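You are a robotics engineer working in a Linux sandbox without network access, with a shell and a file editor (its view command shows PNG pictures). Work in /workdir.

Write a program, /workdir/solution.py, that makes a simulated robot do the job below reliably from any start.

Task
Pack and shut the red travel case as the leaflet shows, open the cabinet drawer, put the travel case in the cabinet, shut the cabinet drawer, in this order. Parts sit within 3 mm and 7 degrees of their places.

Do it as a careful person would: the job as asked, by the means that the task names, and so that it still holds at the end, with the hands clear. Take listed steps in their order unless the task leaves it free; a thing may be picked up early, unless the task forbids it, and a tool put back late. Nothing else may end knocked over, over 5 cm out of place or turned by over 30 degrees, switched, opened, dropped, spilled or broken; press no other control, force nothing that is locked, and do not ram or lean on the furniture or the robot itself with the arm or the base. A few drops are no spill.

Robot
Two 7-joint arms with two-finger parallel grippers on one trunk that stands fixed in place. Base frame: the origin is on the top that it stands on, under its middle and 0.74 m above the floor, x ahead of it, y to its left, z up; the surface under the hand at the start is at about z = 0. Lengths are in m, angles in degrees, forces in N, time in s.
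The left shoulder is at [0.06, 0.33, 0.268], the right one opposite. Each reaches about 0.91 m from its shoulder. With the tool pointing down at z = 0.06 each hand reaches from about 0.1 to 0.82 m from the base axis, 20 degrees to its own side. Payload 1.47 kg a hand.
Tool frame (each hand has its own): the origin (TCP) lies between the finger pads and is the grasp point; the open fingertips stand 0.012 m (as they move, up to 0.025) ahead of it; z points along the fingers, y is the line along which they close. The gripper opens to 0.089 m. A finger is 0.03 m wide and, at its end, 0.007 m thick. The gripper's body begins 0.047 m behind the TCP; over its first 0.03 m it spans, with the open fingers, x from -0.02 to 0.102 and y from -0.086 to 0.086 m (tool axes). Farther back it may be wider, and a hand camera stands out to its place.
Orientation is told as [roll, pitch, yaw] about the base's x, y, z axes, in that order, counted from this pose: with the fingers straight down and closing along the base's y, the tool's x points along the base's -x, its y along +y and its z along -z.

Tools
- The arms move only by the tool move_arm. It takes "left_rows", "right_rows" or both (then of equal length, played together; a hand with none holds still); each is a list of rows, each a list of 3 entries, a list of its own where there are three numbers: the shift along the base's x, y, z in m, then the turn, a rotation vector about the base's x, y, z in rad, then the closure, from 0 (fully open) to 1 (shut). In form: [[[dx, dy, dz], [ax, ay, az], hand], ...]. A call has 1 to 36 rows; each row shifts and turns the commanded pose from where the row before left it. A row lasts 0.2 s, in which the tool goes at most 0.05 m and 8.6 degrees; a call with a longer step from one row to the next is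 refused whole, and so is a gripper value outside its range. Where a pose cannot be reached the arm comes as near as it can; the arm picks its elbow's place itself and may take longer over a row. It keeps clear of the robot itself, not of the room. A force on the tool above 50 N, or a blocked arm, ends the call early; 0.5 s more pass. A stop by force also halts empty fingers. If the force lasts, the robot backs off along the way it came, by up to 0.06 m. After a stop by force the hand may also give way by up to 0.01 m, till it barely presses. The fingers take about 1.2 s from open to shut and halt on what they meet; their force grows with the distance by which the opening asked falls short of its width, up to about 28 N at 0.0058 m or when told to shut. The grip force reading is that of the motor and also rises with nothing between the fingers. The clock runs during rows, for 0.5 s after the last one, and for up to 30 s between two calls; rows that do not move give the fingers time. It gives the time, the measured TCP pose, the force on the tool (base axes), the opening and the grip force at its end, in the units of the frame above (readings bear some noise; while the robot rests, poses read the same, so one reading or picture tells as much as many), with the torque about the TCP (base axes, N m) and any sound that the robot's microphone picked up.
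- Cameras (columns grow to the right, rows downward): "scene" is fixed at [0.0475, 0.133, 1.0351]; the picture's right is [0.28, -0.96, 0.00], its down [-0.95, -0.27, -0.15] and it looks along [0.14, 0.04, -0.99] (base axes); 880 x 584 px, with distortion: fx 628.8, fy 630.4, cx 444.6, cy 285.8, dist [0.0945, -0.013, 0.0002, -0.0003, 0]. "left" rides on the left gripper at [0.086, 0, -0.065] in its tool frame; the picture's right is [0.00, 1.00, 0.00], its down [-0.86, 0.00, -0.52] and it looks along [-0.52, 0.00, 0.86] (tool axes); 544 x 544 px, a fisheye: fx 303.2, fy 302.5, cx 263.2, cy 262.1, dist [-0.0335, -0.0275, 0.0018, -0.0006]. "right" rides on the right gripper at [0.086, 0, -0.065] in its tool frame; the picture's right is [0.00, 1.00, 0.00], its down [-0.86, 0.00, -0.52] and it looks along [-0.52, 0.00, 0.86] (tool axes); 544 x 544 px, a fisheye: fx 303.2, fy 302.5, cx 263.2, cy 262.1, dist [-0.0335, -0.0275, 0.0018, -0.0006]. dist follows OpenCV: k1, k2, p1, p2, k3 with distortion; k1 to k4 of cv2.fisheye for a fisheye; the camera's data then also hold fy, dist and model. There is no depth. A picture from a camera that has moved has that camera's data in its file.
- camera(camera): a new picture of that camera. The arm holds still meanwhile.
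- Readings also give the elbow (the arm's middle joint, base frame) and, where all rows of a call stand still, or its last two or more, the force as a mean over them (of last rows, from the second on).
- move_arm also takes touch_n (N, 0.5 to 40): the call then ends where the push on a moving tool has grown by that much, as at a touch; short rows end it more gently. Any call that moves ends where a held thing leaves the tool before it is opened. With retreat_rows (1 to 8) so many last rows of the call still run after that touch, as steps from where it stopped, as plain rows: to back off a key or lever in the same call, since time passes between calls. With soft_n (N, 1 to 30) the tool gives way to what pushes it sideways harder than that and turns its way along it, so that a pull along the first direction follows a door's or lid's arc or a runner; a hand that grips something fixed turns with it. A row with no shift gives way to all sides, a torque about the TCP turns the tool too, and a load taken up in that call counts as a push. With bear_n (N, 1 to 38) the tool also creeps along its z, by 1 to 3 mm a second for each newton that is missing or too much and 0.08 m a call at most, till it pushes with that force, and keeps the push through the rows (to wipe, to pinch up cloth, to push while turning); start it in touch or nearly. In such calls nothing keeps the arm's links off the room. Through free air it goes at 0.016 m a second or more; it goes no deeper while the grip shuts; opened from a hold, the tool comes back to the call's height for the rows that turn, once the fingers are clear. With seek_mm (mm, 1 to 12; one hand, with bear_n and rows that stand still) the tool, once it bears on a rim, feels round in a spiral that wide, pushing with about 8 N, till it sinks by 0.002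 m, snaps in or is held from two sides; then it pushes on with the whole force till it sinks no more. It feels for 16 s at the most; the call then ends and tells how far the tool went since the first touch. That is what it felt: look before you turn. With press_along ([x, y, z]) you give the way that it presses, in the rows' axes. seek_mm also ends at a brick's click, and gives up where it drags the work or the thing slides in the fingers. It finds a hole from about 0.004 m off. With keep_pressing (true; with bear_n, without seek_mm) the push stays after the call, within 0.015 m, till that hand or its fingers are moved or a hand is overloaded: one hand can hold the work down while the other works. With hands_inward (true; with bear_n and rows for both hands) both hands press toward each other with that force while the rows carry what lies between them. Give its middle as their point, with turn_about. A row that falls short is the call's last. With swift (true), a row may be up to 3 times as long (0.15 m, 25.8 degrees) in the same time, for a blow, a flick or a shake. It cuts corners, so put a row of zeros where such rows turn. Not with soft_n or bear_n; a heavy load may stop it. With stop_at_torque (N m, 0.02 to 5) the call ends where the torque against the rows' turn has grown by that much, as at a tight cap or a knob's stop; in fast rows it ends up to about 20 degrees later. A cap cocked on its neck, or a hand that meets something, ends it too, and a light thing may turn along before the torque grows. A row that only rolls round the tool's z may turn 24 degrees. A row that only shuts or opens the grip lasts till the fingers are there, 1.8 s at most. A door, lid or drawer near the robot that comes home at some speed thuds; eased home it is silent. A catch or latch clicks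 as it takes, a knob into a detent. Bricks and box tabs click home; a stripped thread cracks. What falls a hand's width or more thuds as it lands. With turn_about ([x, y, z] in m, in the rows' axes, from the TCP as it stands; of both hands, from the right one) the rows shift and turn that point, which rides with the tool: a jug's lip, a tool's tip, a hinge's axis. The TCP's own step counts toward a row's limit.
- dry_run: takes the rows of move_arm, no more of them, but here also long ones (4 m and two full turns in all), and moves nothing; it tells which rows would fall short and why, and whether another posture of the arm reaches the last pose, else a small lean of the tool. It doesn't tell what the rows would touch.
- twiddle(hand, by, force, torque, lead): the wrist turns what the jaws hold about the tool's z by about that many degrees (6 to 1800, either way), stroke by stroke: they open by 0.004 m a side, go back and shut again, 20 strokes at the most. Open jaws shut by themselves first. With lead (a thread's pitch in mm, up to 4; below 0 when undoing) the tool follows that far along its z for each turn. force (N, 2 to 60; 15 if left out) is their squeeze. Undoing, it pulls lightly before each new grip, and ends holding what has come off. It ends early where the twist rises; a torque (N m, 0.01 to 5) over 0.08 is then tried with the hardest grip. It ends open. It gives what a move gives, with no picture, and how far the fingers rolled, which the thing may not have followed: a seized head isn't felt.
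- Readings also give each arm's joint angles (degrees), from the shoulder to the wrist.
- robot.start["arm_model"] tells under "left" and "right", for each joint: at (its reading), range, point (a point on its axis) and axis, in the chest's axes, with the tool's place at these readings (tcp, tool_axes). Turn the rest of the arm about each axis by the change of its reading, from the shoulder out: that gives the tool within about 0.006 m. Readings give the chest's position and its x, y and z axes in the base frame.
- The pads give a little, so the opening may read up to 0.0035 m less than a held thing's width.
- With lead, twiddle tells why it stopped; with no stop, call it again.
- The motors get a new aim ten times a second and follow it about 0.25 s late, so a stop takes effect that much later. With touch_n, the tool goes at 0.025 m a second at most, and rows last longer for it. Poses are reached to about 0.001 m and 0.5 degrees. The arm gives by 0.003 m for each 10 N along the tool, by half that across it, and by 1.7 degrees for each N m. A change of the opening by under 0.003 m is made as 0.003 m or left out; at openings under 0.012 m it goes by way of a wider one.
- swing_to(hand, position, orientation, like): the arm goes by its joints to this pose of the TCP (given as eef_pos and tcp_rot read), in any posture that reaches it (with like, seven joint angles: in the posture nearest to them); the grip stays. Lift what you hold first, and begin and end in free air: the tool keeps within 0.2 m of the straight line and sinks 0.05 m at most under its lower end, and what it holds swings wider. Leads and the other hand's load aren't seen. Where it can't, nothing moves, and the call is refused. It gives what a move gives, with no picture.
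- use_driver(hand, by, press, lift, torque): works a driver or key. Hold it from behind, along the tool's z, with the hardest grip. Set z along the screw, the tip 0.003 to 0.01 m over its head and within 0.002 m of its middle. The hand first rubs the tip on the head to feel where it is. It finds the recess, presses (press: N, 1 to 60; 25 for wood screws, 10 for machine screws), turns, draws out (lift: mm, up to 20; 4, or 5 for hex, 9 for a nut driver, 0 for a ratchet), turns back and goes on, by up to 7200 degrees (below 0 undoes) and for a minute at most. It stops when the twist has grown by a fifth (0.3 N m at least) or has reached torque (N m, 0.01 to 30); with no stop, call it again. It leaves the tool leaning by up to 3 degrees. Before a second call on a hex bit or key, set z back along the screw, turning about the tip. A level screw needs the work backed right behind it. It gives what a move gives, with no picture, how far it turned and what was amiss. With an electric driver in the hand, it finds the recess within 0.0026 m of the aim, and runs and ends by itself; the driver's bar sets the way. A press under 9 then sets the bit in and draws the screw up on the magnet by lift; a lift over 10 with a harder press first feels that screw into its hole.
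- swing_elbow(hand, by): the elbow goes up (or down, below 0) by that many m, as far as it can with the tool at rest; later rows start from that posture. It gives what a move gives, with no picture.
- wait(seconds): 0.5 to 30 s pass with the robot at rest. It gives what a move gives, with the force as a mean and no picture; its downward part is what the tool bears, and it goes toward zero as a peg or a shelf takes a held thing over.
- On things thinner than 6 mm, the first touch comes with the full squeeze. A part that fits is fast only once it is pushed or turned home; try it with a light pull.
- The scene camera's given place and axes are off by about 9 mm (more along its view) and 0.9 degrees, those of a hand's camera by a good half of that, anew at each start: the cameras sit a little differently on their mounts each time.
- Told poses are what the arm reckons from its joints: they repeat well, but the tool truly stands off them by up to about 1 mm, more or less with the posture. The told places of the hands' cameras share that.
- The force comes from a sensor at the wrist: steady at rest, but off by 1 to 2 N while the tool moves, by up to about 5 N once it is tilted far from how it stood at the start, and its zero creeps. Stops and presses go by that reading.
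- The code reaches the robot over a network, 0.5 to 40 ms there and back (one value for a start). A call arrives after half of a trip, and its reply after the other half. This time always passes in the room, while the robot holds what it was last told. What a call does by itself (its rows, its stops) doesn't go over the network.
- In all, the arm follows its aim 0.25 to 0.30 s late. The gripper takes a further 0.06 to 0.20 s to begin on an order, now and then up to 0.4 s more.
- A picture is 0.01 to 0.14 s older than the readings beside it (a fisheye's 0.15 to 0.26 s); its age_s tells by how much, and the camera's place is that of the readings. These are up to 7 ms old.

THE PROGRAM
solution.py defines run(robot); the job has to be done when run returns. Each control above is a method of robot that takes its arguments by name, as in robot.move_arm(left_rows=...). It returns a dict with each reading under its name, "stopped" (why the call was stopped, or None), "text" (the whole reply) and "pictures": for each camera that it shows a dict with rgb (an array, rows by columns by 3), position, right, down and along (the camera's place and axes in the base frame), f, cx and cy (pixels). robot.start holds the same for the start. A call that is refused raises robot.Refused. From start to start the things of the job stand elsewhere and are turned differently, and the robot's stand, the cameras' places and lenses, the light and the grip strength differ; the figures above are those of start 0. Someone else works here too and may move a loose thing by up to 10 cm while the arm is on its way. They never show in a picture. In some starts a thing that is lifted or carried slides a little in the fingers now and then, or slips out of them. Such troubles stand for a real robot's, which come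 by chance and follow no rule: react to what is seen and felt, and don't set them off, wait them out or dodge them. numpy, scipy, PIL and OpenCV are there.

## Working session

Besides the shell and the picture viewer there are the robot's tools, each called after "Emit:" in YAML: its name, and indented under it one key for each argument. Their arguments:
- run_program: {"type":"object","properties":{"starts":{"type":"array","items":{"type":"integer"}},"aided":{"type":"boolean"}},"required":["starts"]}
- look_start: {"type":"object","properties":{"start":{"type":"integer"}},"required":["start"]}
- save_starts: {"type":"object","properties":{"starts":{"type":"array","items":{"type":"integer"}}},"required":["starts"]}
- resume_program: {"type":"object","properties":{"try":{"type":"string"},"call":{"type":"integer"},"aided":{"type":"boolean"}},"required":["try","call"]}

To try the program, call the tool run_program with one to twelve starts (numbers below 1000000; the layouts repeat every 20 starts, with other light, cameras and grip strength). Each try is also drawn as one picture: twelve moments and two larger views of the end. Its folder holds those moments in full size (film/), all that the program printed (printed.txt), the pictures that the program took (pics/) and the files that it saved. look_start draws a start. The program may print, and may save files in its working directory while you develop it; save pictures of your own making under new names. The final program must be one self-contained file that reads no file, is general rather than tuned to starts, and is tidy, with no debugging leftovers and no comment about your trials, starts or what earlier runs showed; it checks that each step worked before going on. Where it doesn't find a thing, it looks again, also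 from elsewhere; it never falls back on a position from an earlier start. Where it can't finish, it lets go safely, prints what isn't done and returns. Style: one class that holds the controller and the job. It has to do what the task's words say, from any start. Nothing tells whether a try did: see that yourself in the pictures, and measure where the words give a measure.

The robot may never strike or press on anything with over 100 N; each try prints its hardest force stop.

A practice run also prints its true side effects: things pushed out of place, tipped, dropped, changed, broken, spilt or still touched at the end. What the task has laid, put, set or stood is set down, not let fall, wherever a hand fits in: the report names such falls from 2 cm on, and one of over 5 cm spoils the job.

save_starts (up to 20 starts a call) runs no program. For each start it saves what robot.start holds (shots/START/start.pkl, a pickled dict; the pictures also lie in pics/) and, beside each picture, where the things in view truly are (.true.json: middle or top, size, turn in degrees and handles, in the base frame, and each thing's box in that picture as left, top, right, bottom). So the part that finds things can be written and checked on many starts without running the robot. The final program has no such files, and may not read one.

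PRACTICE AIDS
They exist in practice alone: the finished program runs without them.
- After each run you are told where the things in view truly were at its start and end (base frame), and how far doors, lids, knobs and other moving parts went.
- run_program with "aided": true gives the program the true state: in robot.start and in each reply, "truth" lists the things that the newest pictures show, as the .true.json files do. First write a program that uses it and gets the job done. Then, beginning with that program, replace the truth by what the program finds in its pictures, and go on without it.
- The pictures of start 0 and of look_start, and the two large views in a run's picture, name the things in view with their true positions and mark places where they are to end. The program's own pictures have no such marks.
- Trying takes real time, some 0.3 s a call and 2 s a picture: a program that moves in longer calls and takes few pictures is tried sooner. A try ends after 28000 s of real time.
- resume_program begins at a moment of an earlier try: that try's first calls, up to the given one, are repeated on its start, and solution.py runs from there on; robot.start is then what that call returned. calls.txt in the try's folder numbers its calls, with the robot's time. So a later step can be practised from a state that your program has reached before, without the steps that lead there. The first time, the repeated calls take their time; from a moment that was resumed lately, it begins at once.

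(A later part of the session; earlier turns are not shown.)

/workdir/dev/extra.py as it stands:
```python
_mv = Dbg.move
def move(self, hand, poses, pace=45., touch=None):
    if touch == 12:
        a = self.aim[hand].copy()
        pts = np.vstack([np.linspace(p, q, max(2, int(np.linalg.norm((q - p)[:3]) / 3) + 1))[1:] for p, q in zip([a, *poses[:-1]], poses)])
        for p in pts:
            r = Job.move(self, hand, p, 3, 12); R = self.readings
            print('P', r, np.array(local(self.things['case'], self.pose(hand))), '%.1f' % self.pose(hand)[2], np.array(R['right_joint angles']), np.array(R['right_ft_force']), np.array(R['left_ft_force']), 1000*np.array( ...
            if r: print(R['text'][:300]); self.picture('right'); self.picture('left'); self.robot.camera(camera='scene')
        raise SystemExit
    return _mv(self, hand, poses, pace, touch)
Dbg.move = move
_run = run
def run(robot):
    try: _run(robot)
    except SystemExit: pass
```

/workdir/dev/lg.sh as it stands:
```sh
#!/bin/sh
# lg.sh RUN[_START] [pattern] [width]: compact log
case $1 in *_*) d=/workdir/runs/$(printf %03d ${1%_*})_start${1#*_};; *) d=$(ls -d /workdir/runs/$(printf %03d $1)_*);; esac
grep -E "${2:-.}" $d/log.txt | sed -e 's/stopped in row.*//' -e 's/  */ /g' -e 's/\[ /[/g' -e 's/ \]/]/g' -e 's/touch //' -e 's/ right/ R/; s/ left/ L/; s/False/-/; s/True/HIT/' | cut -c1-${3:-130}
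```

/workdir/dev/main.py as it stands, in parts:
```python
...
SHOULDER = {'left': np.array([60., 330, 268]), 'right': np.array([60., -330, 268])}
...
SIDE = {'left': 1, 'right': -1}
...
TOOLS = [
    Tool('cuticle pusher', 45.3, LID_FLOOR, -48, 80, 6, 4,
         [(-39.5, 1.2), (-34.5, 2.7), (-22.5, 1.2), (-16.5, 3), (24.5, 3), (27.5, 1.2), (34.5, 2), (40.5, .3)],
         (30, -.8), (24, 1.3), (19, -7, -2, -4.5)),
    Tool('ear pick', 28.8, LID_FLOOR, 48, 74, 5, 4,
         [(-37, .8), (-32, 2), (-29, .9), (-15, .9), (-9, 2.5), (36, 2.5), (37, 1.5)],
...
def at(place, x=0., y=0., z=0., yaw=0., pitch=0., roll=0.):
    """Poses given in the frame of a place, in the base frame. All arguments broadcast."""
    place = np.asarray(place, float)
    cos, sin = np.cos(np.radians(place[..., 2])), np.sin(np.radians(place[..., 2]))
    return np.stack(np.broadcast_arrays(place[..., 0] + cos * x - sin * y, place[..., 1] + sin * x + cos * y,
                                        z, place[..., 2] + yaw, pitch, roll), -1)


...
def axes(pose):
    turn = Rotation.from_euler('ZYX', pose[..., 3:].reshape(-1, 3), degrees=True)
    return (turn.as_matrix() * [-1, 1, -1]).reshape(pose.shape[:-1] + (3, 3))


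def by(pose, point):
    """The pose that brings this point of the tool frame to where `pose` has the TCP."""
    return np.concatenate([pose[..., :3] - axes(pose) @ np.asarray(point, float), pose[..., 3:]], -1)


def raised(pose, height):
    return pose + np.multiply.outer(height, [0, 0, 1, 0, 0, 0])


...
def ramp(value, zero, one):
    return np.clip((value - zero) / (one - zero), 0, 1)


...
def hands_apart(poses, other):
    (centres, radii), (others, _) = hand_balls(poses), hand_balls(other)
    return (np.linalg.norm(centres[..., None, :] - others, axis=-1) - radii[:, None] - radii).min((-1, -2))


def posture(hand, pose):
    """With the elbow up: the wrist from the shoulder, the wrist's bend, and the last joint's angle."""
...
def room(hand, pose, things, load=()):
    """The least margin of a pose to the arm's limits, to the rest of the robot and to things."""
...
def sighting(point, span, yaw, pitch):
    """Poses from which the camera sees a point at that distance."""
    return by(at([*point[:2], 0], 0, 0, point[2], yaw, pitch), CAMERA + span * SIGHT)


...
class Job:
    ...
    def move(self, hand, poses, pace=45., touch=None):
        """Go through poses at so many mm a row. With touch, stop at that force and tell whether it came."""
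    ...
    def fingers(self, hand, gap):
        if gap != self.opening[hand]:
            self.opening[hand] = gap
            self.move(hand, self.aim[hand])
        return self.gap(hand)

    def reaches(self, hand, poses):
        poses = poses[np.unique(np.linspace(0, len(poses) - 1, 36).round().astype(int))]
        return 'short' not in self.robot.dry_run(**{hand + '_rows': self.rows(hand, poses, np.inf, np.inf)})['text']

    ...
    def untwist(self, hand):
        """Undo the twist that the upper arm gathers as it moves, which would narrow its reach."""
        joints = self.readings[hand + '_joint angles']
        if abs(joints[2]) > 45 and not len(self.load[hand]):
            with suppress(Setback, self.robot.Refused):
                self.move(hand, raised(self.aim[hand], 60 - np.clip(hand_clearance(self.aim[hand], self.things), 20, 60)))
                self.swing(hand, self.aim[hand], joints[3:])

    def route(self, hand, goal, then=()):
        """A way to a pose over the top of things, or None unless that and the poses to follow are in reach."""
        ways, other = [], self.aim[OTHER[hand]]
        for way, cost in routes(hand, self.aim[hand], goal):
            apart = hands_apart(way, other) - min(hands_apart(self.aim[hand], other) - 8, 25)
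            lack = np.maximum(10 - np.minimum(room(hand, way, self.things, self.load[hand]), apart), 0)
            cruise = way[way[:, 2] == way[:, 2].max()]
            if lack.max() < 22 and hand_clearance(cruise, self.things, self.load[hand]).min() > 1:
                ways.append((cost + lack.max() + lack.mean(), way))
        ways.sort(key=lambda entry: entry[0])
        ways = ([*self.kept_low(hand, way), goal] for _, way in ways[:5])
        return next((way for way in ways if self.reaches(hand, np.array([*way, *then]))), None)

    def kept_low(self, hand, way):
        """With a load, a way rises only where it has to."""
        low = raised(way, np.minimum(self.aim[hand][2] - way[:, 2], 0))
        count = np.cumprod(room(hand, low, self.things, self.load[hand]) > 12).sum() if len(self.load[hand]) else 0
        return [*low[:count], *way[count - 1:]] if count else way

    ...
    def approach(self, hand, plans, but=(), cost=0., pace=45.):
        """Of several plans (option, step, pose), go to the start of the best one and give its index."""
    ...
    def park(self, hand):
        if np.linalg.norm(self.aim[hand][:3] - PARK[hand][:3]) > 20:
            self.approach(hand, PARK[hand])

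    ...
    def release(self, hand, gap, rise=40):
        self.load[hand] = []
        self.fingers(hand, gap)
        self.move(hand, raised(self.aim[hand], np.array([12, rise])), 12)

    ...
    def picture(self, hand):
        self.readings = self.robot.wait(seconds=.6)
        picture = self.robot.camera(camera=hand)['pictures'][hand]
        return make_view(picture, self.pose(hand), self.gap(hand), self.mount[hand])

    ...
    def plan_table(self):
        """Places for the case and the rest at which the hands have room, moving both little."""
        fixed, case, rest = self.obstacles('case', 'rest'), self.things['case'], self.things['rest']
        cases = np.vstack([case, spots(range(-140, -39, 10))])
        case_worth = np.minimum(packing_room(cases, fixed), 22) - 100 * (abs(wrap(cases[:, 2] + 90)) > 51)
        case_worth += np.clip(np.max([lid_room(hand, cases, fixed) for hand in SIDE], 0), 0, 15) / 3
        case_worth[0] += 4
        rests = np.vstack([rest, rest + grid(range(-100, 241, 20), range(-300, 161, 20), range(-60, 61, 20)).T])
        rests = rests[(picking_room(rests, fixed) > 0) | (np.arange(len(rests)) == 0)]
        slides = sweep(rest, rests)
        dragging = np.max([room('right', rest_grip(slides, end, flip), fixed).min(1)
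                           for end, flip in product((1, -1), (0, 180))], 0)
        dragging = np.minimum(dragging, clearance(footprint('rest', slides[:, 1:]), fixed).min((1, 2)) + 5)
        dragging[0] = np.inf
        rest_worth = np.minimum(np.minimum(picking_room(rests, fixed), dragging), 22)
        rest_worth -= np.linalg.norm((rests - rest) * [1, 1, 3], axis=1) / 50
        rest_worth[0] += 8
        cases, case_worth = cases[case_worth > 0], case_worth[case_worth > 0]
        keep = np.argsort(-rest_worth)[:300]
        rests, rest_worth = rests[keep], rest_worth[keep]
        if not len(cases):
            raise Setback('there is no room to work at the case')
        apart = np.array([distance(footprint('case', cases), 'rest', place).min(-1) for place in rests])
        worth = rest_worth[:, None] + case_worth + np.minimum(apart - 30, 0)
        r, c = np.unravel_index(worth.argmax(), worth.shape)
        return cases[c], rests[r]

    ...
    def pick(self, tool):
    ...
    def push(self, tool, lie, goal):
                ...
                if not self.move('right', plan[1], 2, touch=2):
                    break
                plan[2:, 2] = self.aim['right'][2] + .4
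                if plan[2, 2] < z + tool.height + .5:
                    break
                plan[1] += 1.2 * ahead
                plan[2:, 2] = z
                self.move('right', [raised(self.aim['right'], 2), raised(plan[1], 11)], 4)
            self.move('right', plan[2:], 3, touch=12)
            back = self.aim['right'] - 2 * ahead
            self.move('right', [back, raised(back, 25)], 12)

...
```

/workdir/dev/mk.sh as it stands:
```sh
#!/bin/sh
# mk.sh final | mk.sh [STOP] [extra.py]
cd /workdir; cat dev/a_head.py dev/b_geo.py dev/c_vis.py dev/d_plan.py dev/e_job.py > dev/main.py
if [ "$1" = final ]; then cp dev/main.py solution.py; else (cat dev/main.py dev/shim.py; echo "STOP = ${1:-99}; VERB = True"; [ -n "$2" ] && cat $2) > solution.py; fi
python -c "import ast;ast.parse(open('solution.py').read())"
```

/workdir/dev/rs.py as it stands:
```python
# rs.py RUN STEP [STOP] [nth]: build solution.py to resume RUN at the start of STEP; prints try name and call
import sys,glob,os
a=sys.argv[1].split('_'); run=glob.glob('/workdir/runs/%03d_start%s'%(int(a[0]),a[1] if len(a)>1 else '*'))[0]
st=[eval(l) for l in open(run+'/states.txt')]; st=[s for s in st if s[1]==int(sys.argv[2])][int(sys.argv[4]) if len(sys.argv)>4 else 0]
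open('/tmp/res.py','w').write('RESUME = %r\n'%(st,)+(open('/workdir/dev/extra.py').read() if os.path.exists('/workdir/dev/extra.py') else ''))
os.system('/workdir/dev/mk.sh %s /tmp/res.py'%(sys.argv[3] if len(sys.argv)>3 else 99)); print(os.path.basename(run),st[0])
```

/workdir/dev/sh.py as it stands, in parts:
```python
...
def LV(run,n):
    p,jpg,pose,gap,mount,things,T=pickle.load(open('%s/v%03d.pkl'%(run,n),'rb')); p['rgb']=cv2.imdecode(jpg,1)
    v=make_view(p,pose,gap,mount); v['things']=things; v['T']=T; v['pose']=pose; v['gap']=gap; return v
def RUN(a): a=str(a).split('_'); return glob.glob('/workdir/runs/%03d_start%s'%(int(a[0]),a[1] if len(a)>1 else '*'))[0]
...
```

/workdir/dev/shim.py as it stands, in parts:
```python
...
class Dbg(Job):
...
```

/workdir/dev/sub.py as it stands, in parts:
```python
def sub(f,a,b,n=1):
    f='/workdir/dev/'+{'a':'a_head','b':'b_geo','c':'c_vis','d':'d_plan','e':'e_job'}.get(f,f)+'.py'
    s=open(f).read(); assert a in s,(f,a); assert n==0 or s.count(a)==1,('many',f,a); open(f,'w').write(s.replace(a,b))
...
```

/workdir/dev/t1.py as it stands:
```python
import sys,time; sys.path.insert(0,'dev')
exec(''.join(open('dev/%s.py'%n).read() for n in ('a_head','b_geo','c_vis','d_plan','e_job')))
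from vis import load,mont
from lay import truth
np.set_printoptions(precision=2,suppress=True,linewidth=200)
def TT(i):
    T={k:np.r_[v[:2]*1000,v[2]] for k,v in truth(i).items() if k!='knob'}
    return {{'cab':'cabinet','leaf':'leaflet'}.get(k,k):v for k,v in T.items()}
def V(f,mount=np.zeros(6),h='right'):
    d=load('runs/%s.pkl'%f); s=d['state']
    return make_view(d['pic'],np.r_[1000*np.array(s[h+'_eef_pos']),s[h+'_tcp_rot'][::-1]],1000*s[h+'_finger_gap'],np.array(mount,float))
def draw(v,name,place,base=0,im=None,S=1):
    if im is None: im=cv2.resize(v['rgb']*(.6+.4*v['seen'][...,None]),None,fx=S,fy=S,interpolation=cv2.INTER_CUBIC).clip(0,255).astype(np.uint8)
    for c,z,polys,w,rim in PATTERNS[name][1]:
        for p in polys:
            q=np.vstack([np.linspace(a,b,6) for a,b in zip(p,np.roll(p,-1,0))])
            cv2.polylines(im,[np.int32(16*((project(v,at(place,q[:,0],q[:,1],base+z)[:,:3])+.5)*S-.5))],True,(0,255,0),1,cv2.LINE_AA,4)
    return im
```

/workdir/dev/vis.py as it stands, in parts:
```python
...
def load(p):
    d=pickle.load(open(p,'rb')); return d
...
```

Emit:
resume_program:
  try: "055_start16"
  call: 149

```text
start 16: the program ran to its end; ended at 300 s after 59 calls; force stops 0; side effects: mc case is still touched; mc lid is still touched; mc pusher is still touched; picture: runs/057_start16/film.png
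truly, at the start (base frame, m): travel case middle [0.315, -0.022, 0.007], turned -14.0 degrees; knurled cuticle pusher middle [0.183, -0.248, 0.02], turned -58.0 degrees; brass ear pick middle [0.264, -0.197, 0.02], turned -58.0 degrees; pocket nail file middle [0.21, -0.231, 0.02], turned -58.0 degrees; fingernail clipper middle [0.155, -0.264, 0.021], turned -58.0 degrees; slant tweezers middle [0.291, -0.18, 0.021], turned -58.0 degrees; toenail clipper middle [0.237, -0.214, 0.022], turned -58.0 degrees; cabinet drawer middle [0.319, 0.276, 0.034], slid to 0.0 (shut 0.0, open 0.135); manicure leaflet middle [0.583, -0.108, 0.133], turned -88.0 degrees; one drawer cabinet middle [0.346, 0.285, 0.046], turned -71.0 degrees; knurled cuticle pusher elastic middle [0.311, 0.055, 0.009], slid to -0.0 (shut 0.0, open 0.004); brass ear pick elastic middle [0.308, 0.039, 0.009], slid to -0.0 (shut 0.0, open 0.004); travel case lid middle [0.329, 0.034, 0.004], turned to 180.0 degrees (shut 0.0, open 180.0); pocket nail file elastic middle [0.304, 0.023, 0.009], slid to -0.0 (shut 0.0, open 0.004); tool rest middle [0.223, -0.222, 0.009], turned -58.0 degrees; fingernail clipper elastic middle [0.298, -0.001, 0.007], slid to -0.0 (shut 0.0, open 0.004)
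truly, at the end (base frame, m): travel case middle [0.332, -0.176, 0.007], turned -128.0 degrees; knurled cuticle pusher middle [0.402, -0.208, 0.009], turned -131.0 degrees; brass ear pick middle [0.292, -0.045, 0.02], turned -38.0 degrees; pocket nail file middle [0.253, -0.095, 0.02], turned -38.0 degrees; fingernail clipper middle [0.213, -0.145, 0.021], turned -38.0 degrees; slant tweezers middle [0.312, -0.019, 0.021], turned -38.0 degrees; toenail clipper middle [0.273, -0.07, 0.022], turned -38.0 degrees; cabinet drawer middle [0.319, 0.276, 0.034], slid to 0.0 (shut 0.0, open 0.135); travel case lid middle [0.377, -0.211, 0.004], turned to 180.0 degrees (shut 0.0, open 180.0); brass ear pick elastic middle [0.391, -0.194, 0.009], slid to -0.0 (shut 0.0, open 0.004); knurled cuticle pusher elastic middle [0.404, -0.204, 0.009], slid to 0.0002 (shut 0.0, open 0.004); pocket nail file elastic middle [0.378, -0.184, 0.009], slid to -0.0 (shut 0.0, open 0.004); fingernail clipper elastic middle [0.358, -0.169, 0.007], slid to -0.0 (shut 0.0, open 0.004); slant tweezers elastic middle [0.346, -0.159, 0.007], slid to -0.0 (shut 0.0, open 0.004); toenail clipper elastic middle [0.333, -0.149, 0.008], slid to -0.0 (shut 0.0, open 0.004); tool rest middle [0.263, -0.082, 0.009], turned -38.0 degrees
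truly, parts that move: cabinet drawer slides from 0 (shut) to 135 (open) mm: 0 at the start, 0 to 0 on the way, 0 at the end; knurled cuticle pusher elastic slides from 0 (shut) to 4 (open) mm: -0 at the start, -0 to 0.2 on the way, 0.2 at the end; brass ear pick elastic slides from 0 (shut) to 4 (open) mm: -0 at the start, -0 to -0 on the way, -0 at the end; travel case lid turns from 0 (shut) to 180 (open) degrees: 180 at the start, 180 to 180 on the way, 180 at the end; pocket nail file elastic slides from 0 (shut) to 4 (open) mm: -0 at the start, -0 to -0 on the way, -0 at the end; fingernail clipper elastic slides from 0 (shut) to 4 (open) mm: -0 at the start, -0 to -0 on the way, -0 at the end; toenail clipper elastic slides from 0 (shut) to 4 (open) mm: -0 at the start, -0 to -0 on the way, -0 at the end; slant tweezers elastic slides from 0 (shut) to 4 (open) mm: -0 at the start, -0 to -0 on the way, -0 at the end
P False [45.7 26.5] 32.9 [-15.4  -8.2  34.2 164.   11.7  23.   45.6] [0.3 0.2 0.1] [-0.6  0.6  4.6] [  69.  -301.9  564. ]
P False [42.4 28. ] 33.1 [-15.7  -7.6  34.4 163.4  10.7  23.1  46.4] [-0.9 -0.4  3.2] [-0.6  0.6  4.5] [  71.9 -303.   563.9]
P False [39.3 28.8] 33.1 [-15.9  -7.   34.7 162.8   9.9  23.1  47.3] [-0.9 -0.6  3.6] [-0.4  0.6  4.5] [  74.8 -302.9  563.9]
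P False [37.2 30. ] 33.3 [-16.2  -6.6  34.9 162.4   9.3  23.1  47.7] [-1.5 -0.2  3.4] [-0.6  0.6  4.5] [  77.2 -303.9  564. ]
P False [34.1 30.6] 33.1 [-16.4  -6.   35.1 161.8   8.5  23.1  48.6] [-1.1 -0.7  3.5] [-0.5  0.6  4.5] [  79.8 -303.9  564. ]
P False [31.3 31.6] 33.2 [-16.7  -5.4  35.3 161.3   7.6  23.2  49.3] [-1.5 -0.3  4.5] [-0.5  0.5  4.5] [  82.9 -305.   564. ]
P False [27.8 32.6] 33.0 [-16.9  -4.7  35.5 160.7   6.7  23.1  50.2] [-0.2 -0.8  2.3] [-0.4  0.5  4.4] [  86.1 -306.   564.1]
P False [26.  33.5] 33.1 [-17.1  -4.3  35.6 160.2   5.9  23.3  50.8] [-2.2 -1.5  4.4] [-0.2  0.8  4.4] [  89.  -307.   563.1]
P False [22.8 34.1] 32.9 [-17.2  -3.7  35.7 159.6   5.1  23.4  51.6] [-2.1 -0.6  4.5] [-0.2  0.7  4.5] [  91.9 -308.1  563. ]
P False [19.1 35.5] 33.8 [-17.3  -3.1  35.8 159.    4.3  23.5  52.4] [-2.4 -1.1  5.2] [0.2 0.7 4.7] [  95.  -309.1  563.1]
P False [15.7 35.7] 33.6 [-17.4  -2.5  36.  158.4   3.4  23.5  53.3] [-1.1 -0.9  3.1] [0.3 0.7 4.6] [  96.9 -309.   562.9]
P False [13.7 35.5] 33.5 [-17.4  -2.2  36.1 158.    2.8  23.6  53.9] [-1.2 -1.4  4.2] [0.4 0.7 4.7] [  99.1 -309.9  561.9]
P False [10.5 35.7] 33.5 [-17.4  -1.7  36.2 157.6   2.1  23.7  54.8] [-1.1 -1.5  3.9] [0.4 0.8 4.7] [ 101. -310.  562.]
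```

```bash
cd /workdir && rm dev/extra.py; dev/lg.sh 55_19 'pic|swing|==' 150 | sed -n '26,50p'; cat dev/t6.py; cat > /tmp/q.py <<'E'
exec(open('/workdir/dev/t1.py').read())
for p in ([170.6,165.3,76,-180,18,0],[170.6,165.3,90,-180,18,0],[170.6,165.3,116,-180,18,0]):
    p=np.array(p,float); w,b,t=posture('right',p); print(room('right',p,{}), w+SHOULDER['right'], np.linalg.norm((w+SHOULDER['right']-SHOULDER['left'])[:2]), b,t)
E
python /tmp/q.py; python dev/t6.py 2>&1 | cut -c1-200
```

```text
== 4 calibrate the L hand's camera call 96 t=144 real 97
 swing L [0 -24 -56 132 -22 63 18] [-42 -13 -18 133 -4 59 3] 
 pic 16 L [253.6 221. 111.8 41.9 18.3 -0.2] j [18 -33 -2 167 16 57 -132] t=165
 pic 17 L [285.2 201. 91.3 54.2 18. -0.2] j [19 -24 -1 165 23 46 -124] t=168
 pic 18 L [204.2 276.6 77. 54.2 29.8 -0.2] j [5 -36 -17 176 12 60 -141] t=171
 pic 19 L [209.7 176.3 173.5 134.3 -7.1 0.1] j [1 -58 39 159 30 80 -30] t=178
 pic 20 L [142.8 149.4 101.9 -100.4 6.1 0.] j [28 -58 47 171 38 66 117] t=191
 swing L [28 -58 47 171 38 66 117] [56 -46 15 174 9 56 140] 
 pic 21 L [212.7 100.1 91.6 -125.7 18.3 0.1] j [46 -18 21 158 -12 48 129] t=197
 pic 22 L [182.3 187.9 94.1 164.5 -11.9 0.1] j [61 -42 -22 172 -10 58 36] t=202
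== 5 pack the cuticle pusher call 133 t=202 real 132
 swing R [25 -70 -47 129 -46 106 50] [-31 -34 -22 133 -13 79 13] 
 pic 23 R [201.5 -136.3 90.7 -125.9 0. -0.1] j [29 -38 30 171 25 45 -18] t=220
 pic 24 R [140.8 147.7 63.9 -131.1 0. -0.2] j [39 22 42 124 -23 40 47] t=235
 pic 25 R [199.1 110.5 72.3 -135.6 18. 0.1] j [37 9 33 140 -42 19 65] t=249
 swing L [18 -44 -67 131 -41 74 34] [-27 -15 -32 133 -9 59 7] 
 pic 26 R [199.8 131.3 47.6 139.6 0.3 0.3] j [46 21 27 124 -16 37 125] t=268
 pic 27 R [233.4 214.7 71.1 99.6 17.8 -0.1] j [65 43 14 80 -17 75 164] t=285
 pic 28 R [222.8 145.2 47.1 139.7 -0.1 0.] j [47 24 24 120 -15 38 122] t=298
 pic 29 R [234.2 214.7 71.1 99.8 17.8 0.1] j [54 46 29 79 -27 78 169] t=314
== 6 pack the ear pick call 208 t=314 real 193
 pic 30 R [275.6 -199.2 89.2 -126. -0.4 0.1] j [26 -30 5 170 3 40 -25] t=324
 match ear pick [297.3 -168.8 -126.] d [-0. 0. 0.] 0.55
 MOVED pickb [-134 347 23] -4
 pic 31 R [139.6 147.8 64.4 -130.4 -0.1 0.3] j [52 19 28 124 -14 39 41] t=340
exec(open('dev/t1.py').read())
for i in (range(20) if len(sys.argv)<2 else map(int,sys.argv[1:])):
    T=TT(i); T['drawer']=T['cabinet']; j=Job.__new__(Job); j.things=T
    t=time.time(); case,rest=j.plan_table(); T['case'],T['rest']=case,rest; cab=T['cabinet']
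    o=j.obstacles('case'); lim=min(135,drawer_limit(cab))
    s='%2d case %s rest %s pack %d lid L%d R%d lim %d'%(i,np.int32(case).tolist(),np.int32(rest).tolist(),packing_room(case,o),lid_room('left',case,o),lid_room('right',case,o),lim)
    o=j.obstacles('case','drawer')
    for out,goal in ((0,lim),(lim,0)):
        s+=' |'
        for _ in range(3):
            st=drawer_strokes(cab,out,goal,o)
            if not st: s+=' STUCK'; break
            h,p,g,w,out=st[0]; s+=' %s%s%d(%d,%d)'%(h[0],'k' if w>20 else 'p',out,p[0,4],p[0,5])
            if abs(out-goal)<1: break
    b=berth_in_drawer(cab,lim); o=j.obstacles('case','drawer','cabinet')
    print(s,'| put',[int(body_room(h,b,23.5,o)) for h in SIDE],'%.0fs'%(time.time()-t))
12.258123328415564 [108.86  90.84 315.33] 244.09632343105656 45.39322852466134 101.56584460667706
11.304988011190687 [107.77  90.62 328.98] 244.10151694428217 46.98595567924222 100.68593765160074
9.648520497042739 [105.83  90.26 354.35] 244.0792759791926 50.04558204884646 99.12885046417219
 0 case [310, 80, -130] rest [246, -94, -118] pack 35 lid L-1 R17 lim 135 | lk135(-25,-20) | lk0(-25,-20) | put [27, -12] 4s
 1 case [370, -20, -140] rest [321, -246, -39] pack 24 lid L-5 R19 lim 114 | lk114(10,-20) | lk0(10,-20) | put [25, 31] 4s
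 2 case [330, 0, -140] rest [351, -219, -61] pack 32 lid L-4 R15 lim 135 | lk135(-25,-20) | lk0(-25,-20) | put [30, 22] 4s
 3 case [230, 140, -110] rest [354, -171, -121] pack 25 lid L15 R-28 lim 135 | rk135(10,-20) | rk0(10,-20) | put [73, 50] 4s
 4 case [270, 80, -90] rest [297, -103, -111] pack 25 lid L-86 R-86 lim 135 | lk135(-25,-20) | lk0(-25,-20) | put [49, 36] 3s
 5 case [350, -40, -140] rest [368, -208, -91] pack 27 lid L-10 R18 lim 135 | rk135(10,-20) | rk0(10,-20) | put [61, 68] 4s
 6 case [350, -140, -140] rest [357, -297, -81] pack 31 lid L-59 R19 lim 135 | lk135(-25,-35) | lk0(-25,-35) | put [38, 31] 3s
 7 case [330, -180, -110] rest [220, -43, -69] pack 23 lid L-69 R-17 lim 105 | lk105(-10,20) | lk0(-10,20) | put [21, 38] 3s
 8 case [270, 40, -130] rest [321, -155, -103] pack 27 lid L2 R-29 lim 135 | lk135(-25,-35) | lk0(-25,-35) | put [43, 34] 4s
 9 case [310, -140, -120] rest [207, -32, -50] pack 31 lid L-47 R-10 lim 135 | rk135(10,0) | rk0(10,0) | put [47, 73] 3s
10 case [190, -60, -110] rest [395, -186, -95] pack 22 lid L-94 R-51 lim 135 | rk122(-10,20) lp135(25,0) | rp61(0,0) rk0(10,0) | put [42, 61] 5s
11 case [330, -160, -120] rest [328, -346, -56] pack 26 lid L-62 R12 lim 135 | rk135(-10,0) | rk0(-10,0) | put [40, 73] 4s
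12 case [350, -120, -140] rest [355, -291, -82] pack 26 lid L-41 R19 lim 135 | lk135(-25,-35) | lk0(-25,-35) | put [66, 62] 4s
13 case [350, -40, -140] rest [407, -215, -95] pack 39 lid L-10 R18 lim 135 | rk135(-10,20) | rk0(-10,20) | put [40, 61] 4s
14 case [330, -80, -100] rest [437, -289, -126] pack 24 lid L-25 R16 lim 135 | rk122(10,-20) lp135(25,0) | rp61(0,0) rk0(10,0) | put [55, 58] 4s
15 case [330, -180, -130] rest [232, -54, -52] pack 28 lid L-84 R-10 lim 135 | rk135(-10,0) | rk0(-10,0) | put [43, 82] 4s
16 case [370, -200, -120] rest [263, -82, -38] pack 22 lid L-118 R15 lim 91 | lk91(-10,20) | lk0(-10,20) | put [19, 35] 4s
17 case [430, -260, -130] rest [281, -142, -124] pack 22 lid L-204 R19 lim 135 | lk135(-10,0) | lk0(-10,0) | put [49, 61] 4s
18 case [250, -100, -140] rest [325, -236, -28] pack 23 lid L-64 R-69 lim 135 | rk61(-10,20) lp135(25,0) | lp61(25,0) rk0(-10,20) | put [35, 38] 4s
19 case [210, 180, -130] rest [260, -139, -126] pack 25 lid L-87 R-54 lim 135 | rk135(-10,0) | rk0(-10,0) | put [65, 80] 4s
```

```bash
cd /workdir && cat dev/sub.py; cat > /tmp/e.py <<'E'
exec(open('dev/sub.py').read())
sub('e',"self.move('right', plan[2:], 3, touch=12)","self.move('right', plan[2:], 2, touch=8)")
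sub('e',"""        ways.sort(key=lambda entry: entry[0])
        ways = ([*self.kept_low(hand, way), goal] for _, way in ways[:5])
        return next((way for way in ways if self.reaches(hand, np.array([*way, *then]))), None)

    def kept_low(self, hand, way):
        \"\"\"With a load, a way rises only where it has to.\"\"\"
        low = raised(way, np.minimum(self.aim[hand][2] - way[:, 2], 0))
        count = np.cumprod(room(hand, low, self.things, self.load[hand]) > 12).sum() if len(self.load[hand]) else 0
""","""        ways = [way for _, way in sorted(ways, key=lambda entry: entry[0])[:5]]
        low = [self.kept_low(hand, way) for way in ways[:3]]
        ways = ([*way, goal] for way in (low + ways if len(self.load[hand]) else ways + low))
        return next((way for way in ways if self.reaches(hand, np.array([*way, *then]))), None)

    def kept_low(self, hand, way):
        \"\"\"A way that rises only where it has to.\"\"\"
        low = raised(way, np.minimum(self.aim[hand][2] - way[:, 2], 0))
        count = np.cumprod(room(hand, low, self.things, self.load[hand]) > 4).sum()
""")
sub('e',"        case_worth[0] += 4\n","        case_worth -= 8 * ramp(cases[:, 1], 100, 200)\n        case_worth[0] += 4\n")
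E
python /tmp/e.py; python dev/t6.py 3 19 | cut -c1-200; dev/lg.sh 55_17 . 170 | awk '/== 6/,0' | head -16; python - <<'E'
exec(open('/workdir/dev/sh.py').read().split("if __name__")[0])
import glob
for run in ('55_17',):
    fs=sorted(glob.glob(RUN(run)+'/v*.pkl')); v=LV(RUN(run),len(fs)); print([x for k,x in v['T'].items() if k.endswith('ear pick')])
E
grep -l "held thing left" runs/*/log.txt
```

```text
def sub(f,a,b,n=1):
    f='/workdir/dev/'+{'a':'a_head','b':'b_geo','c':'c_vis','d':'d_plan','e':'e_job'}.get(f,f)+'.py'
    s=open(f).read(); assert a in s,(f,a); assert n==0 or s.count(a)==1,('many',f,a); open(f,'w').write(s.replace(a,b))
def between(f,a,b,new):
    f='/workdir/dev/'+{'a':'a_head','b':'b_geo','c':'c_vis','d':'d_plan','e':'e_job'}.get(f,f)+'.py'
    s=open(f).read(); i=s.index(a); j=s.index(b,i+1) if b else len(s); open(f,'w').write(s[:i]+new+s[j:])
 3 case [290, 40, -140] rest [354, -171, -121] pack 40 lid L-4 R15 lim 135 | rk135(10,-20) | rk0(10,-20) | put [73, 50] 4s
19 case [230, 60, -110] rest [260, -139, -126] pack 27 lid L-52 R-86 lim 135 | rk135(-10,0) | rk0(-10,0) | put [65, 80] 3s
== 6 pack the ear pick call 232 t=355 real 221
 pic 31 R [304.4 -197.6 90. -123.3 0. 0.1] j [25 -24 3 165 2 38 -29] t=364
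 match ear pick [325.4 -165.3 -123.5] d [-0.8 0. 0.] 0.51
 R - [310.5 -189.2 47. -123.3 -0.1 0.1] off [0.6 -0.6 -0.2] F [0.4 0.1 0.2] gap 18.8 
 R HIT [310.5 -189.2 43. -123.3 0. 0.] off [0.6 -0.6 4.8] F [0.5 0.2 0.4] gap 18.8 
 R - [304.5 -195.9 43.1 -123.7 0.1 0.] off [-0.2 0.6 1.9] F [0.7 0.8 2.5] gap 19.2 
 closed R [304.7 -196.9 42.3 -123.7 -0.1 0.] gap 5.1 grip 21.8 F [0.9 -0.3 3.4]
pack the ear pick: the R arm stopped: 
 R HIT [362.9 -291.2 38. -128.1 -0.2 -0.1] off [0.6 0. 11.] F [0.1 -0.2 0.9] gap 0.0 
== 6 pack the ear pick call 249 t=380 real 235
 MOVED pickb [43 -54 -17] 16
 pic 32 R [303.5 -197.7 89.6 -123.4 0.1 -0.1] j [24 -24 4 165 2 38 -30] t=384
 match ear pick [313.1 -170.7 -129.5] d [10.6 -7.2 -6.] -0.44
 pic 33 R [292. -200.5 151.8 -83.5 18.1 0.] j [35 -43 -20 167 4 50 -79] t=389
 match rest [284.6 -138. -123.5] d [-1. -1. 0.] 0.83
 pic 34 R [304. -196. 90.2 -123.5 -0.2 0.1] j [24 -23 4 165 2 38 -29] t=393
[{'name': 'brass ear pick', 'centre': [0.366, -0.221, 0.003], 'size': [0.074, 0.005, 0.004], 'yaw': -108.0, 'tilt': 90, 'foot_top_z': [0.0, 0.005]}]
runs/041_start4/log.txt
runs/043_start6/log.txt
runs/047_start12/log.txt
runs/047_start9/log.txt
runs/055_start17/log.txt
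```

```bash
cd /workdir
cat > dev/extra.py <<'E'
def pack(self, tool):
    self.park('left'); self.pick(tool); back = self.aim['right'].copy()
    m = np.array([300., -20, 180])
    R = by(at(m, tool.grip[0], 0, 150, 0, 0, 45), [0, 0, 24])
    if tool is TOOLS[0]: print('axes', axes(R))
    self.approach('right', R)
    for pitch, span in ((-27, 105),):
        L = sighting(np.r_[m[:2], 150], span, -90, pitch)
        self.fingers('left', 88); self.approach('left', by(L, [0, 0, 60])); self.move('left', L, 20); self.picture('left')
        self.move('right', by(at(m, tool.grip[0], 0, 150, 0, 0, 10), [0, 0, 24]), 10); self.picture('left')
        self.move('left', by(L, [0, 0, 90]), 30)
    self.park('left')
    self.approach('right', back); self.move('right', raised(back, -20), 4, touch=2); self.release('right', tool.width + 10)
Dbg.pack = pack
E
python dev/rs.py 41_3 5 11; python - <<'E'
exec(open('/workdir/dev/t1.py').read())
m=np.array([300.,-20,180]); print(axes(at(m,0,0,150,0,0,45))[:,2]); print(sighting(np.r_[m[:2],150],105,-90,-27))
E
```

```text
041_start3 109
[-0.   -0.71 -0.71]
[300.   -51.89 205.37 -90.   -27.     0.  ]
```

```bash
cd /workdir && cat > dev/extra.py <<'E'
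def pack(self, tool):
    self.park('left'); self.pick(tool); back = self.aim['right'].copy()
    m = np.array([300., -20, 180])
    R = lambda r: by(at(m, tool.grip[0], 0, 130, 0, 0, -r), [0, 0, 23])
    self.approach('right', R(0)); self.move('right', R(85))
    L = sighting(np.r_[m[:2] + [5, 0], 130], 125, 0, 5)
    self.fingers('left', 0); self.move('left', raised(self.aim['left'], 60)); self.move('left', [[300, 300, 290, -60, 0, 0], raised(L, 100)]); self.move('left', L, 20); self.picture('left')
    self.move('left', [raised(L, 100), [300, 300, 290, -60, 0, 0]], 30)
    self.move('right', R(0))
    self.approach('right', back); self.move('right', raised(back, -20), 4, touch=2); self.release('right', tool.width + 10)
Dbg.pack = pack
E
python dev/rs.py 41_3 5 11; python - <<'E'
exec(open('/workdir/dev/t1.py').read())
m=np.array([300.,-20,180]); R=by(at(m,30,0,130,0,0,-85),[0,0,23]); L=sighting(np.r_[m[:2]+[5,0],130],125,0,5); print(R,L,hands_apart(R,L),posture('right',R),posture('left',L))
E
```

```text
041_start3 109
[270.   -42.91 132.   180.     0.   -85.  ] [356.89 -20.   179.54   0.     5.     0.  ] 55.99223210108852 (array([188.48,  47.68, -41.88]), np.float64(81.1613510150472), np.float64(-73.55247349888809)) (array([ 265.76, -295.37,  161.91]), np.float64(62.28210041506863), np.float64(134.04057206570724))
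```

Emit:
resume_program:
  try: "041_start3"
  call: 109
  aided: true

```text
start 3: the program ran to its end; ended at 208 s after 54 calls; force stops 0; side effects: none; picture: runs/058_start3/film.png
truly, at the start (base frame, m): travel case middle [0.315, 0.017, 0.007], turned 7.0 degrees; knurled cuticle pusher middle [0.314, -0.146, 0.02], turned -121.0 degrees; brass ear pick middle [0.396, -0.196, 0.02], turned -121.0 degrees; pocket nail file middle [0.341, -0.163, 0.02], turned -121.0 degrees; fingernail clipper middle [0.286, -0.129, 0.021], turned -121.0 degrees; slant tweezers middle [0.423, -0.213, 0.021], turned -121.0 degrees; toenail clipper middle [0.368, -0.179, 0.022], turned -121.0 degrees; cabinet drawer middle [0.47, 0.379, 0.034], slid to 0.0 (shut 0.0, open 0.135); tool rest middle [0.355, -0.171, 0.009], turned -121.0 degrees; manicure leaflet middle [0.603, -0.066, 0.133], turned -94.0 degrees; toenail clipper elastic middle [0.296, -0.001, 0.008], slid to -0.0 (shut 0.0, open 0.004); slant tweezers elastic middle [0.294, 0.016, 0.007], slid to -0.0 (shut 0.0, open 0.004); fingernail clipper elastic middle [0.292, 0.031, 0.007], slid to -0.0 (shut 0.0, open 0.004); pocket nail file elastic middle [0.289, 0.056, 0.009], slid to -0.0 (shut 0.0, open 0.004); travel case lid middle [0.309, 0.075, 0.004], turned to 180.0 degrees (shut 0.0, open 180.0); brass ear pick elastic middle [0.287, 0.072, 0.009], slid to -0.0 (shut 0.0, open 0.004)
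truly, at the end (base frame, m): travel case middle [0.2, 0.149, 0.007], turned -109.0 degrees; knurled cuticle pusher middle [0.303, 0.044, 0.002], turned 148.0 degrees; brass ear pick middle [0.397, -0.196, 0.02], turned -121.0 degrees; fingernail clipper middle [0.287, -0.13, 0.021], turned -121.0 degrees; slant tweezers middle [0.424, -0.213, 0.021], turned -121.0 degrees; cabinet drawer middle [0.47, 0.379, 0.034], slid to 0.0 (shut 0.0, open 0.135); tool rest middle [0.356, -0.171, 0.009], turned -121.0 degrees; travel case lid middle [0.255, 0.129, 0.004], turned to 180.0 degrees (shut 0.0, open 180.0); knurled cuticle pusher elastic middle [0.278, 0.145, 0.009], slid to -0.0 (shut 0.0, open 0.004); brass ear pick elastic middle [0.262, 0.15, 0.009], slid to -0.0 (shut 0.0, open 0.004); pocket nail file elastic middle [0.247, 0.156, 0.009], slid to -0.0 (shut 0.0, open 0.004); fingernail clipper elastic middle [0.223, 0.164, 0.007], slid to -0.0 (shut 0.0, open 0.004); slant tweezers elastic middle [0.208, 0.169, 0.007], slid to -0.0 (shut 0.0, open 0.004); toenail clipper elastic middle [0.193, 0.175, 0.008], slid to -0.0 (shut 0.0, open 0.004); manicure leaflet middle [0.603, -0.066, 0.133], turned -94.0 degrees
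truly, parts that move: cabinet drawer slides from 0 (shut) to 135 (open) mm: 0 at the start, 0 to 0 on the way, 0 at the end; toenail clipper elastic slides from 0 (shut) to 4 (open) mm: -0 at the start, -0 to -0 on the way, -0 at the end; slant tweezers elastic slides from 0 (shut) to 4 (open) mm: -0 at the start, -0 to -0 on the way, -0 at the end; fingernail clipper elastic slides from 0 (shut) to 4 (open) mm: -0 at the start, -0 to -0 on the way, -0 at the end; pocket nail file elastic slides from 0 (shut) to 4 (open) mm: -0 at the start, -0 to -0 on the way, -0 at the end; travel case lid turns from 0 (shut) to 180 (open) degrees: 180 at the start, 180 to 180 on the way, 180 at the end; brass ear pick elastic slides from 0 (shut) to 4 (open) mm: -0 at the start, -0 to -0 on the way, -0 at the end; knurled cuticle pusher elastic slides from 0 (shut) to 4 (open) mm: -0 at the start, -0 to -0 on the way, -0 at the end
pack the cuticle pusher: the left arm stopped: out of reach
pack the cuticle pusher: the left arm finds no way there
pack the cuticle pusher: the left arm finds no way there
pack the cuticle pusher: the left arm finds no way there
Not done: pack the cuticle pusher, pack the ear pick, pack the nail file, pack the fingernail clipper, pack the toenail clipper, pack the tweezers
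```

```bash
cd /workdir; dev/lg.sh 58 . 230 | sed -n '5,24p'
```

```text
 R HIT [298.5 -170.2 42.8 -121.1 0.1 0.2] off [0.1 0.1 4.6] F [-0.1 0.4 0.3] gap 19.9 
 R - [297.5 -172. 43. -121. 0.2 0.2] off [0.1 0. 1.] F [-0.6 0.5 2.6] gap 19.9 
 closed R [297.5 -171.8 42.6 -120.5 0.3 0.1] gap 6.0 grip 27.1 F [-0.1 0.9 2.1]
 closed L [245.3 679.4 210.2 -118.1 -0.1 -0.4] gap 0.0 grip 17.5 F [0. 0. 0.]
pack the cuticle pusher: the L arm stopped: out of reach
 R HIT [269.5 -43. 64.6 179.8 0.2 -85.] off [0.2 -0.4 37.6] F [0.2 0.8 2.] gap 6.0 
== 5 pack the cuticle pusher call 133 t=204 real 30
 REFUSED swing_to it found no way there; nothing moved
 DRY L hand would fall short: row 2, 3, 4, 5, 6, 7, 8, 9, 10, 11, 12, 13, 14, 15 (row 2: joint 7 at its end (1 is at the shoulder); short by 0.018 m and 5.0 degrees; another posture of the arm reaches the last pose)
 dry run fails L [356.7 -20.7 255. -360.1 4.9 -0.2] [245. 680. 210. -118. 0. 0.]
 DRY L hand would fall short: row 2, 3, 4, 5, 6, 7, 8, 9, 10, 11, 12, 13, 14, 15 (row 2: joint 7 at its end (1 is at the shoulder); short by 0.008 m and 3.0 degrees; another posture of the arm reaches the last pose)
 dry run fails L [356.7 -20.7 270. -360.1 4.9 -0.2] [245. 680. 210. -118. 0. 0.]
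 DRY L hand would fall short: row 3, 4, 5, 6, 7, 8, 9, 10, 11, 12, 13, 14, 15 (row 3: the arm would meet the robot's body; short by 0.039 m and 10.0 degrees; another posture of the arm reaches the last pose)
 dry run fails L [356.7 -20.7 290. -360.1 4.9 -0.2] [245. 680. 210. -118. 0. 0.]
 DRY L hand would fall short: row 1, 2, 3, 4, 5, 6, 7, 8, 9, 10, 11, 12, 13, 14 (row 1: the arm would meet the robot's body; short by 0.045 m and 0.0 degrees; another posture of the arm reaches the last pose)
 dry run fails L [356.7 -20.7 210. -360.1 4.9 -0.2] [245. 680. 210. -118. 0. 0.]
 DRY L hand would fall short: row 3, 4, 5, 6, 7, 8, 9, 10, 11, 12, 13, 14, 15, 16 (row 3: the arm would meet the robot's body; short by 0.01 m and 3.0 degrees; another posture of the arm reaches the last pose)
 dry run fails L [356.7 -20.7 300. -0.1 4.9 -0.2] [245. 680. 210. -118. 0. 0.]
 DRY L hand would fall short: row 2, 3, 4, 5, 6, 7, 8, 9, 10, 11, 12, 13, 14, 15 (row 2: joint 7 at its end (1 is at the shoulder); short by 0.018 m and 5.0 degrees; another posture of the arm reaches the last pose)
 dry run fails L [356.7 -20.7 255. -360.1 4.9 -0.2] [245. 680. 210. -118. 0. 0.]
```

View /workdir/runs/058_start3/film.png

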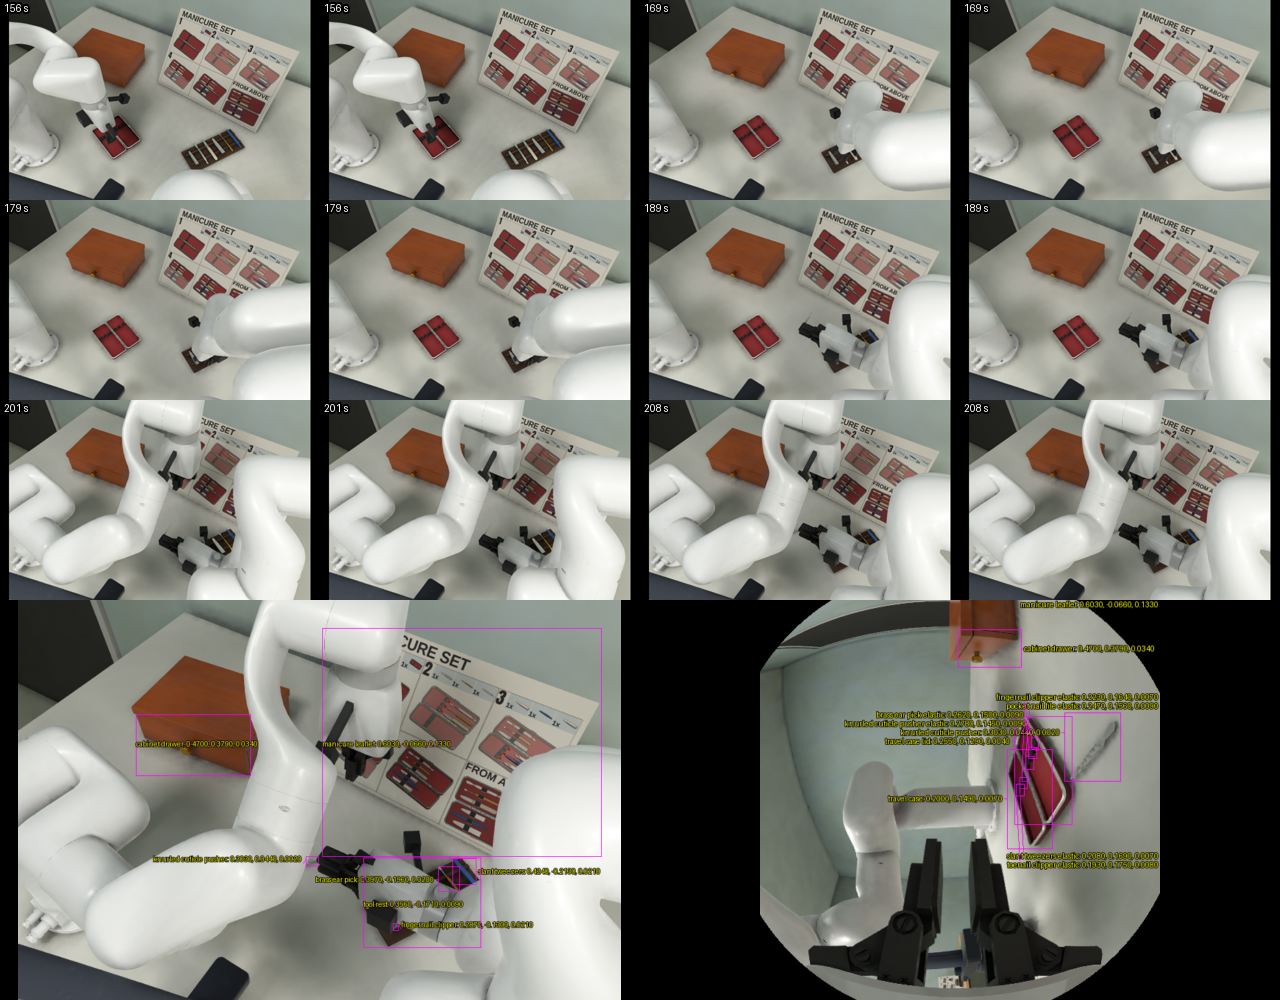

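```bash
cd /workdir && cat > dev/extra.py <<'E'
def pack(self, tool):
    self.park('left'); self.pick(tool); back = self.aim['right'].copy()
    m = np.array([300., -20, 180])
    R = lambda r: by(at(m, tool.grip[0], 0, 130, 0, 0, -r), [0, 0, 23])
    self.approach('right', R(0)); self.move('right', R(85))
    L = sighting(np.r_[m[:2] + [5, 0], 130], 125, 0, 5)
    self.fingers('left', 0)
    up = np.array([357., 130, 260, 0, 5, 0]); self.approach('left', up); self.untwist('left')
    self.move('left', [raised(L, 80), L], 25); self.picture('left')
    self.move('left', [raised(L, 80), up], 30)
    self.move('right', R(0))
    self.approach('right', back); self.move('right', raised(back, -20), 4, touch=2); self.release('right', tool.width + 10)
Dbg.pack = pack
E
python dev/rs.py 41_3 5 11
```

```text
041_start3 109
```

Emit:
resume_program:
  try: "041_start3"
  call: 109
  aided: true

```text
start 3: the program ran to its end; ended at 509 s after 228 calls; force stops 0; side effects: none; picture: runs/059_start3/film.png
truly, at the start (base frame, m): travel case middle [0.315, 0.017, 0.007], turned 7.0 degrees; knurled cuticle pusher middle [0.314, -0.146, 0.02], turned -121.0 degrees; brass ear pick middle [0.396, -0.196, 0.02], turned -121.0 degrees; pocket nail file middle [0.341, -0.163, 0.02], turned -121.0 degrees; fingernail clipper middle [0.286, -0.129, 0.021], turned -121.0 degrees; slant tweezers middle [0.423, -0.213, 0.021], turned -121.0 degrees; toenail clipper middle [0.368, -0.179, 0.022], turned -121.0 degrees; cabinet drawer middle [0.47, 0.379, 0.034], slid to 0.0 (shut 0.0, open 0.135); tool rest middle [0.355, -0.171, 0.009], turned -121.0 degrees; manicure leaflet middle [0.603, -0.066, 0.133], turned -94.0 degrees; toenail clipper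 elastic middle [0.296, -0.001, 0.008], slid to -0.0 (shut 0.0, open 0.004); slant tweezers elastic middle [0.294, 0.016, 0.007], slid to -0.0 (shut 0.0, open 0.004); fingernail clipper elastic middle [0.292, 0.031, 0.007], slid to -0.0 (shut 0.0, open 0.004); pocket nail file elastic middle [0.289, 0.056, 0.009], slid to -0.0 (shut 0.0, open 0.004); travel case lid middle [0.309, 0.075, 0.004], turned to 180.0 degrees (shut 0.0, open 180.0); brass ear pick elastic middle [0.287, 0.072, 0.009], slid to -0.0 (shut 0.0, open 0.004)
truly, at the end (base frame, m): travel case middle [0.2, 0.149, 0.007], turned -109.0 degrees; knurled cuticle pusher middle [0.313, -0.146, 0.02], turned -120.0 degrees; brass ear pick middle [0.395, -0.197, 0.02], turned -121.0 degrees; pocket nail file middle [0.34, -0.162, 0.02], turned -121.0 degrees; fingernail clipper middle [0.285, -0.129, 0.021], turned -121.0 degrees; slant tweezers middle [0.423, -0.213, 0.021], turned -121.0 degrees; toenail clipper middle [0.295, -0.047, 0.006], turned 175.0 degrees; cabinet drawer middle [0.47, 0.379, 0.034], slid to 0.0 (shut 0.0, open 0.135); tool rest middle [0.354, -0.171, 0.009], turned -121.0 degrees; manicure leaflet middle [0.603, -0.066, 0.133], turned -94.0 degrees; travel case lid middle [0.255, 0.129, 0.004], turned to 180.0 degrees (shut 0.0, open 180.0); knurled cuticle pusher elastic middle [0.278, 0.145, 0.009], slid to -0.0 (shut 0.0, open 0.004); brass ear pick elastic middle [0.262, 0.15, 0.009], slid to -0.0 (shut 0.0, open 0.004); pocket nail file elastic middle [0.247, 0.156, 0.009], slid to -0.0 (shut 0.0, open 0.004); fingernail clipper elastic middle [0.223, 0.164, 0.007], slid to -0.0 (shut 0.0, open 0.004); one drawer cabinet middle [0.499, 0.382, 0.046], turned -84.0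 degrees
truly, parts that move: cabinet drawer slides from 0 (shut) to 135 (open) mm: 0 at the start, 0 to 0 on the way, 0 at the end; toenail clipper elastic slides from 0 (shut) to 4 (open) mm: -0 at the start, -0 to -0 on the way, -0 at the end; slant tweezers elastic slides from 0 (shut) to 4 (open) mm: -0 at the start, -0 to -0 on the way, -0 at the end; fingernail clipper elastic slides from 0 (shut) to 4 (open) mm: -0 at the start, -0 to -0 on the way, -0 at the end; pocket nail file elastic slides from 0 (shut) to 4 (open) mm: -0 at the start, -0 to -0 on the way, -0 at the end; travel case lid turns from 0 (shut) to 180 (open) degrees: 180 at the start, 180 to 180 on the way, 180 at the end; brass ear pick elastic slides from 0 (shut) to 4 (open) mm: -0 at the start, -0 to -0 on the way, -0 at the end; knurled cuticle pusher elastic slides from 0 (shut) to 4 (open) mm: -0 at the start, -0 to -0 on the way, -0 at the end
pack the toenail clipper: the right arm stopped: stopped in row 18 (right hand): the held thing left the tool; the commanded pose is now the measured one
pack the toenail clipper: the toenail clipper is not to be seen
pack the toenail clipper: the toenail clipper is not to be seen
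pack the toenail clipper: the toenail clipper is not to be seen
Not done: pack the toenail clipper, pack the tweezers
```

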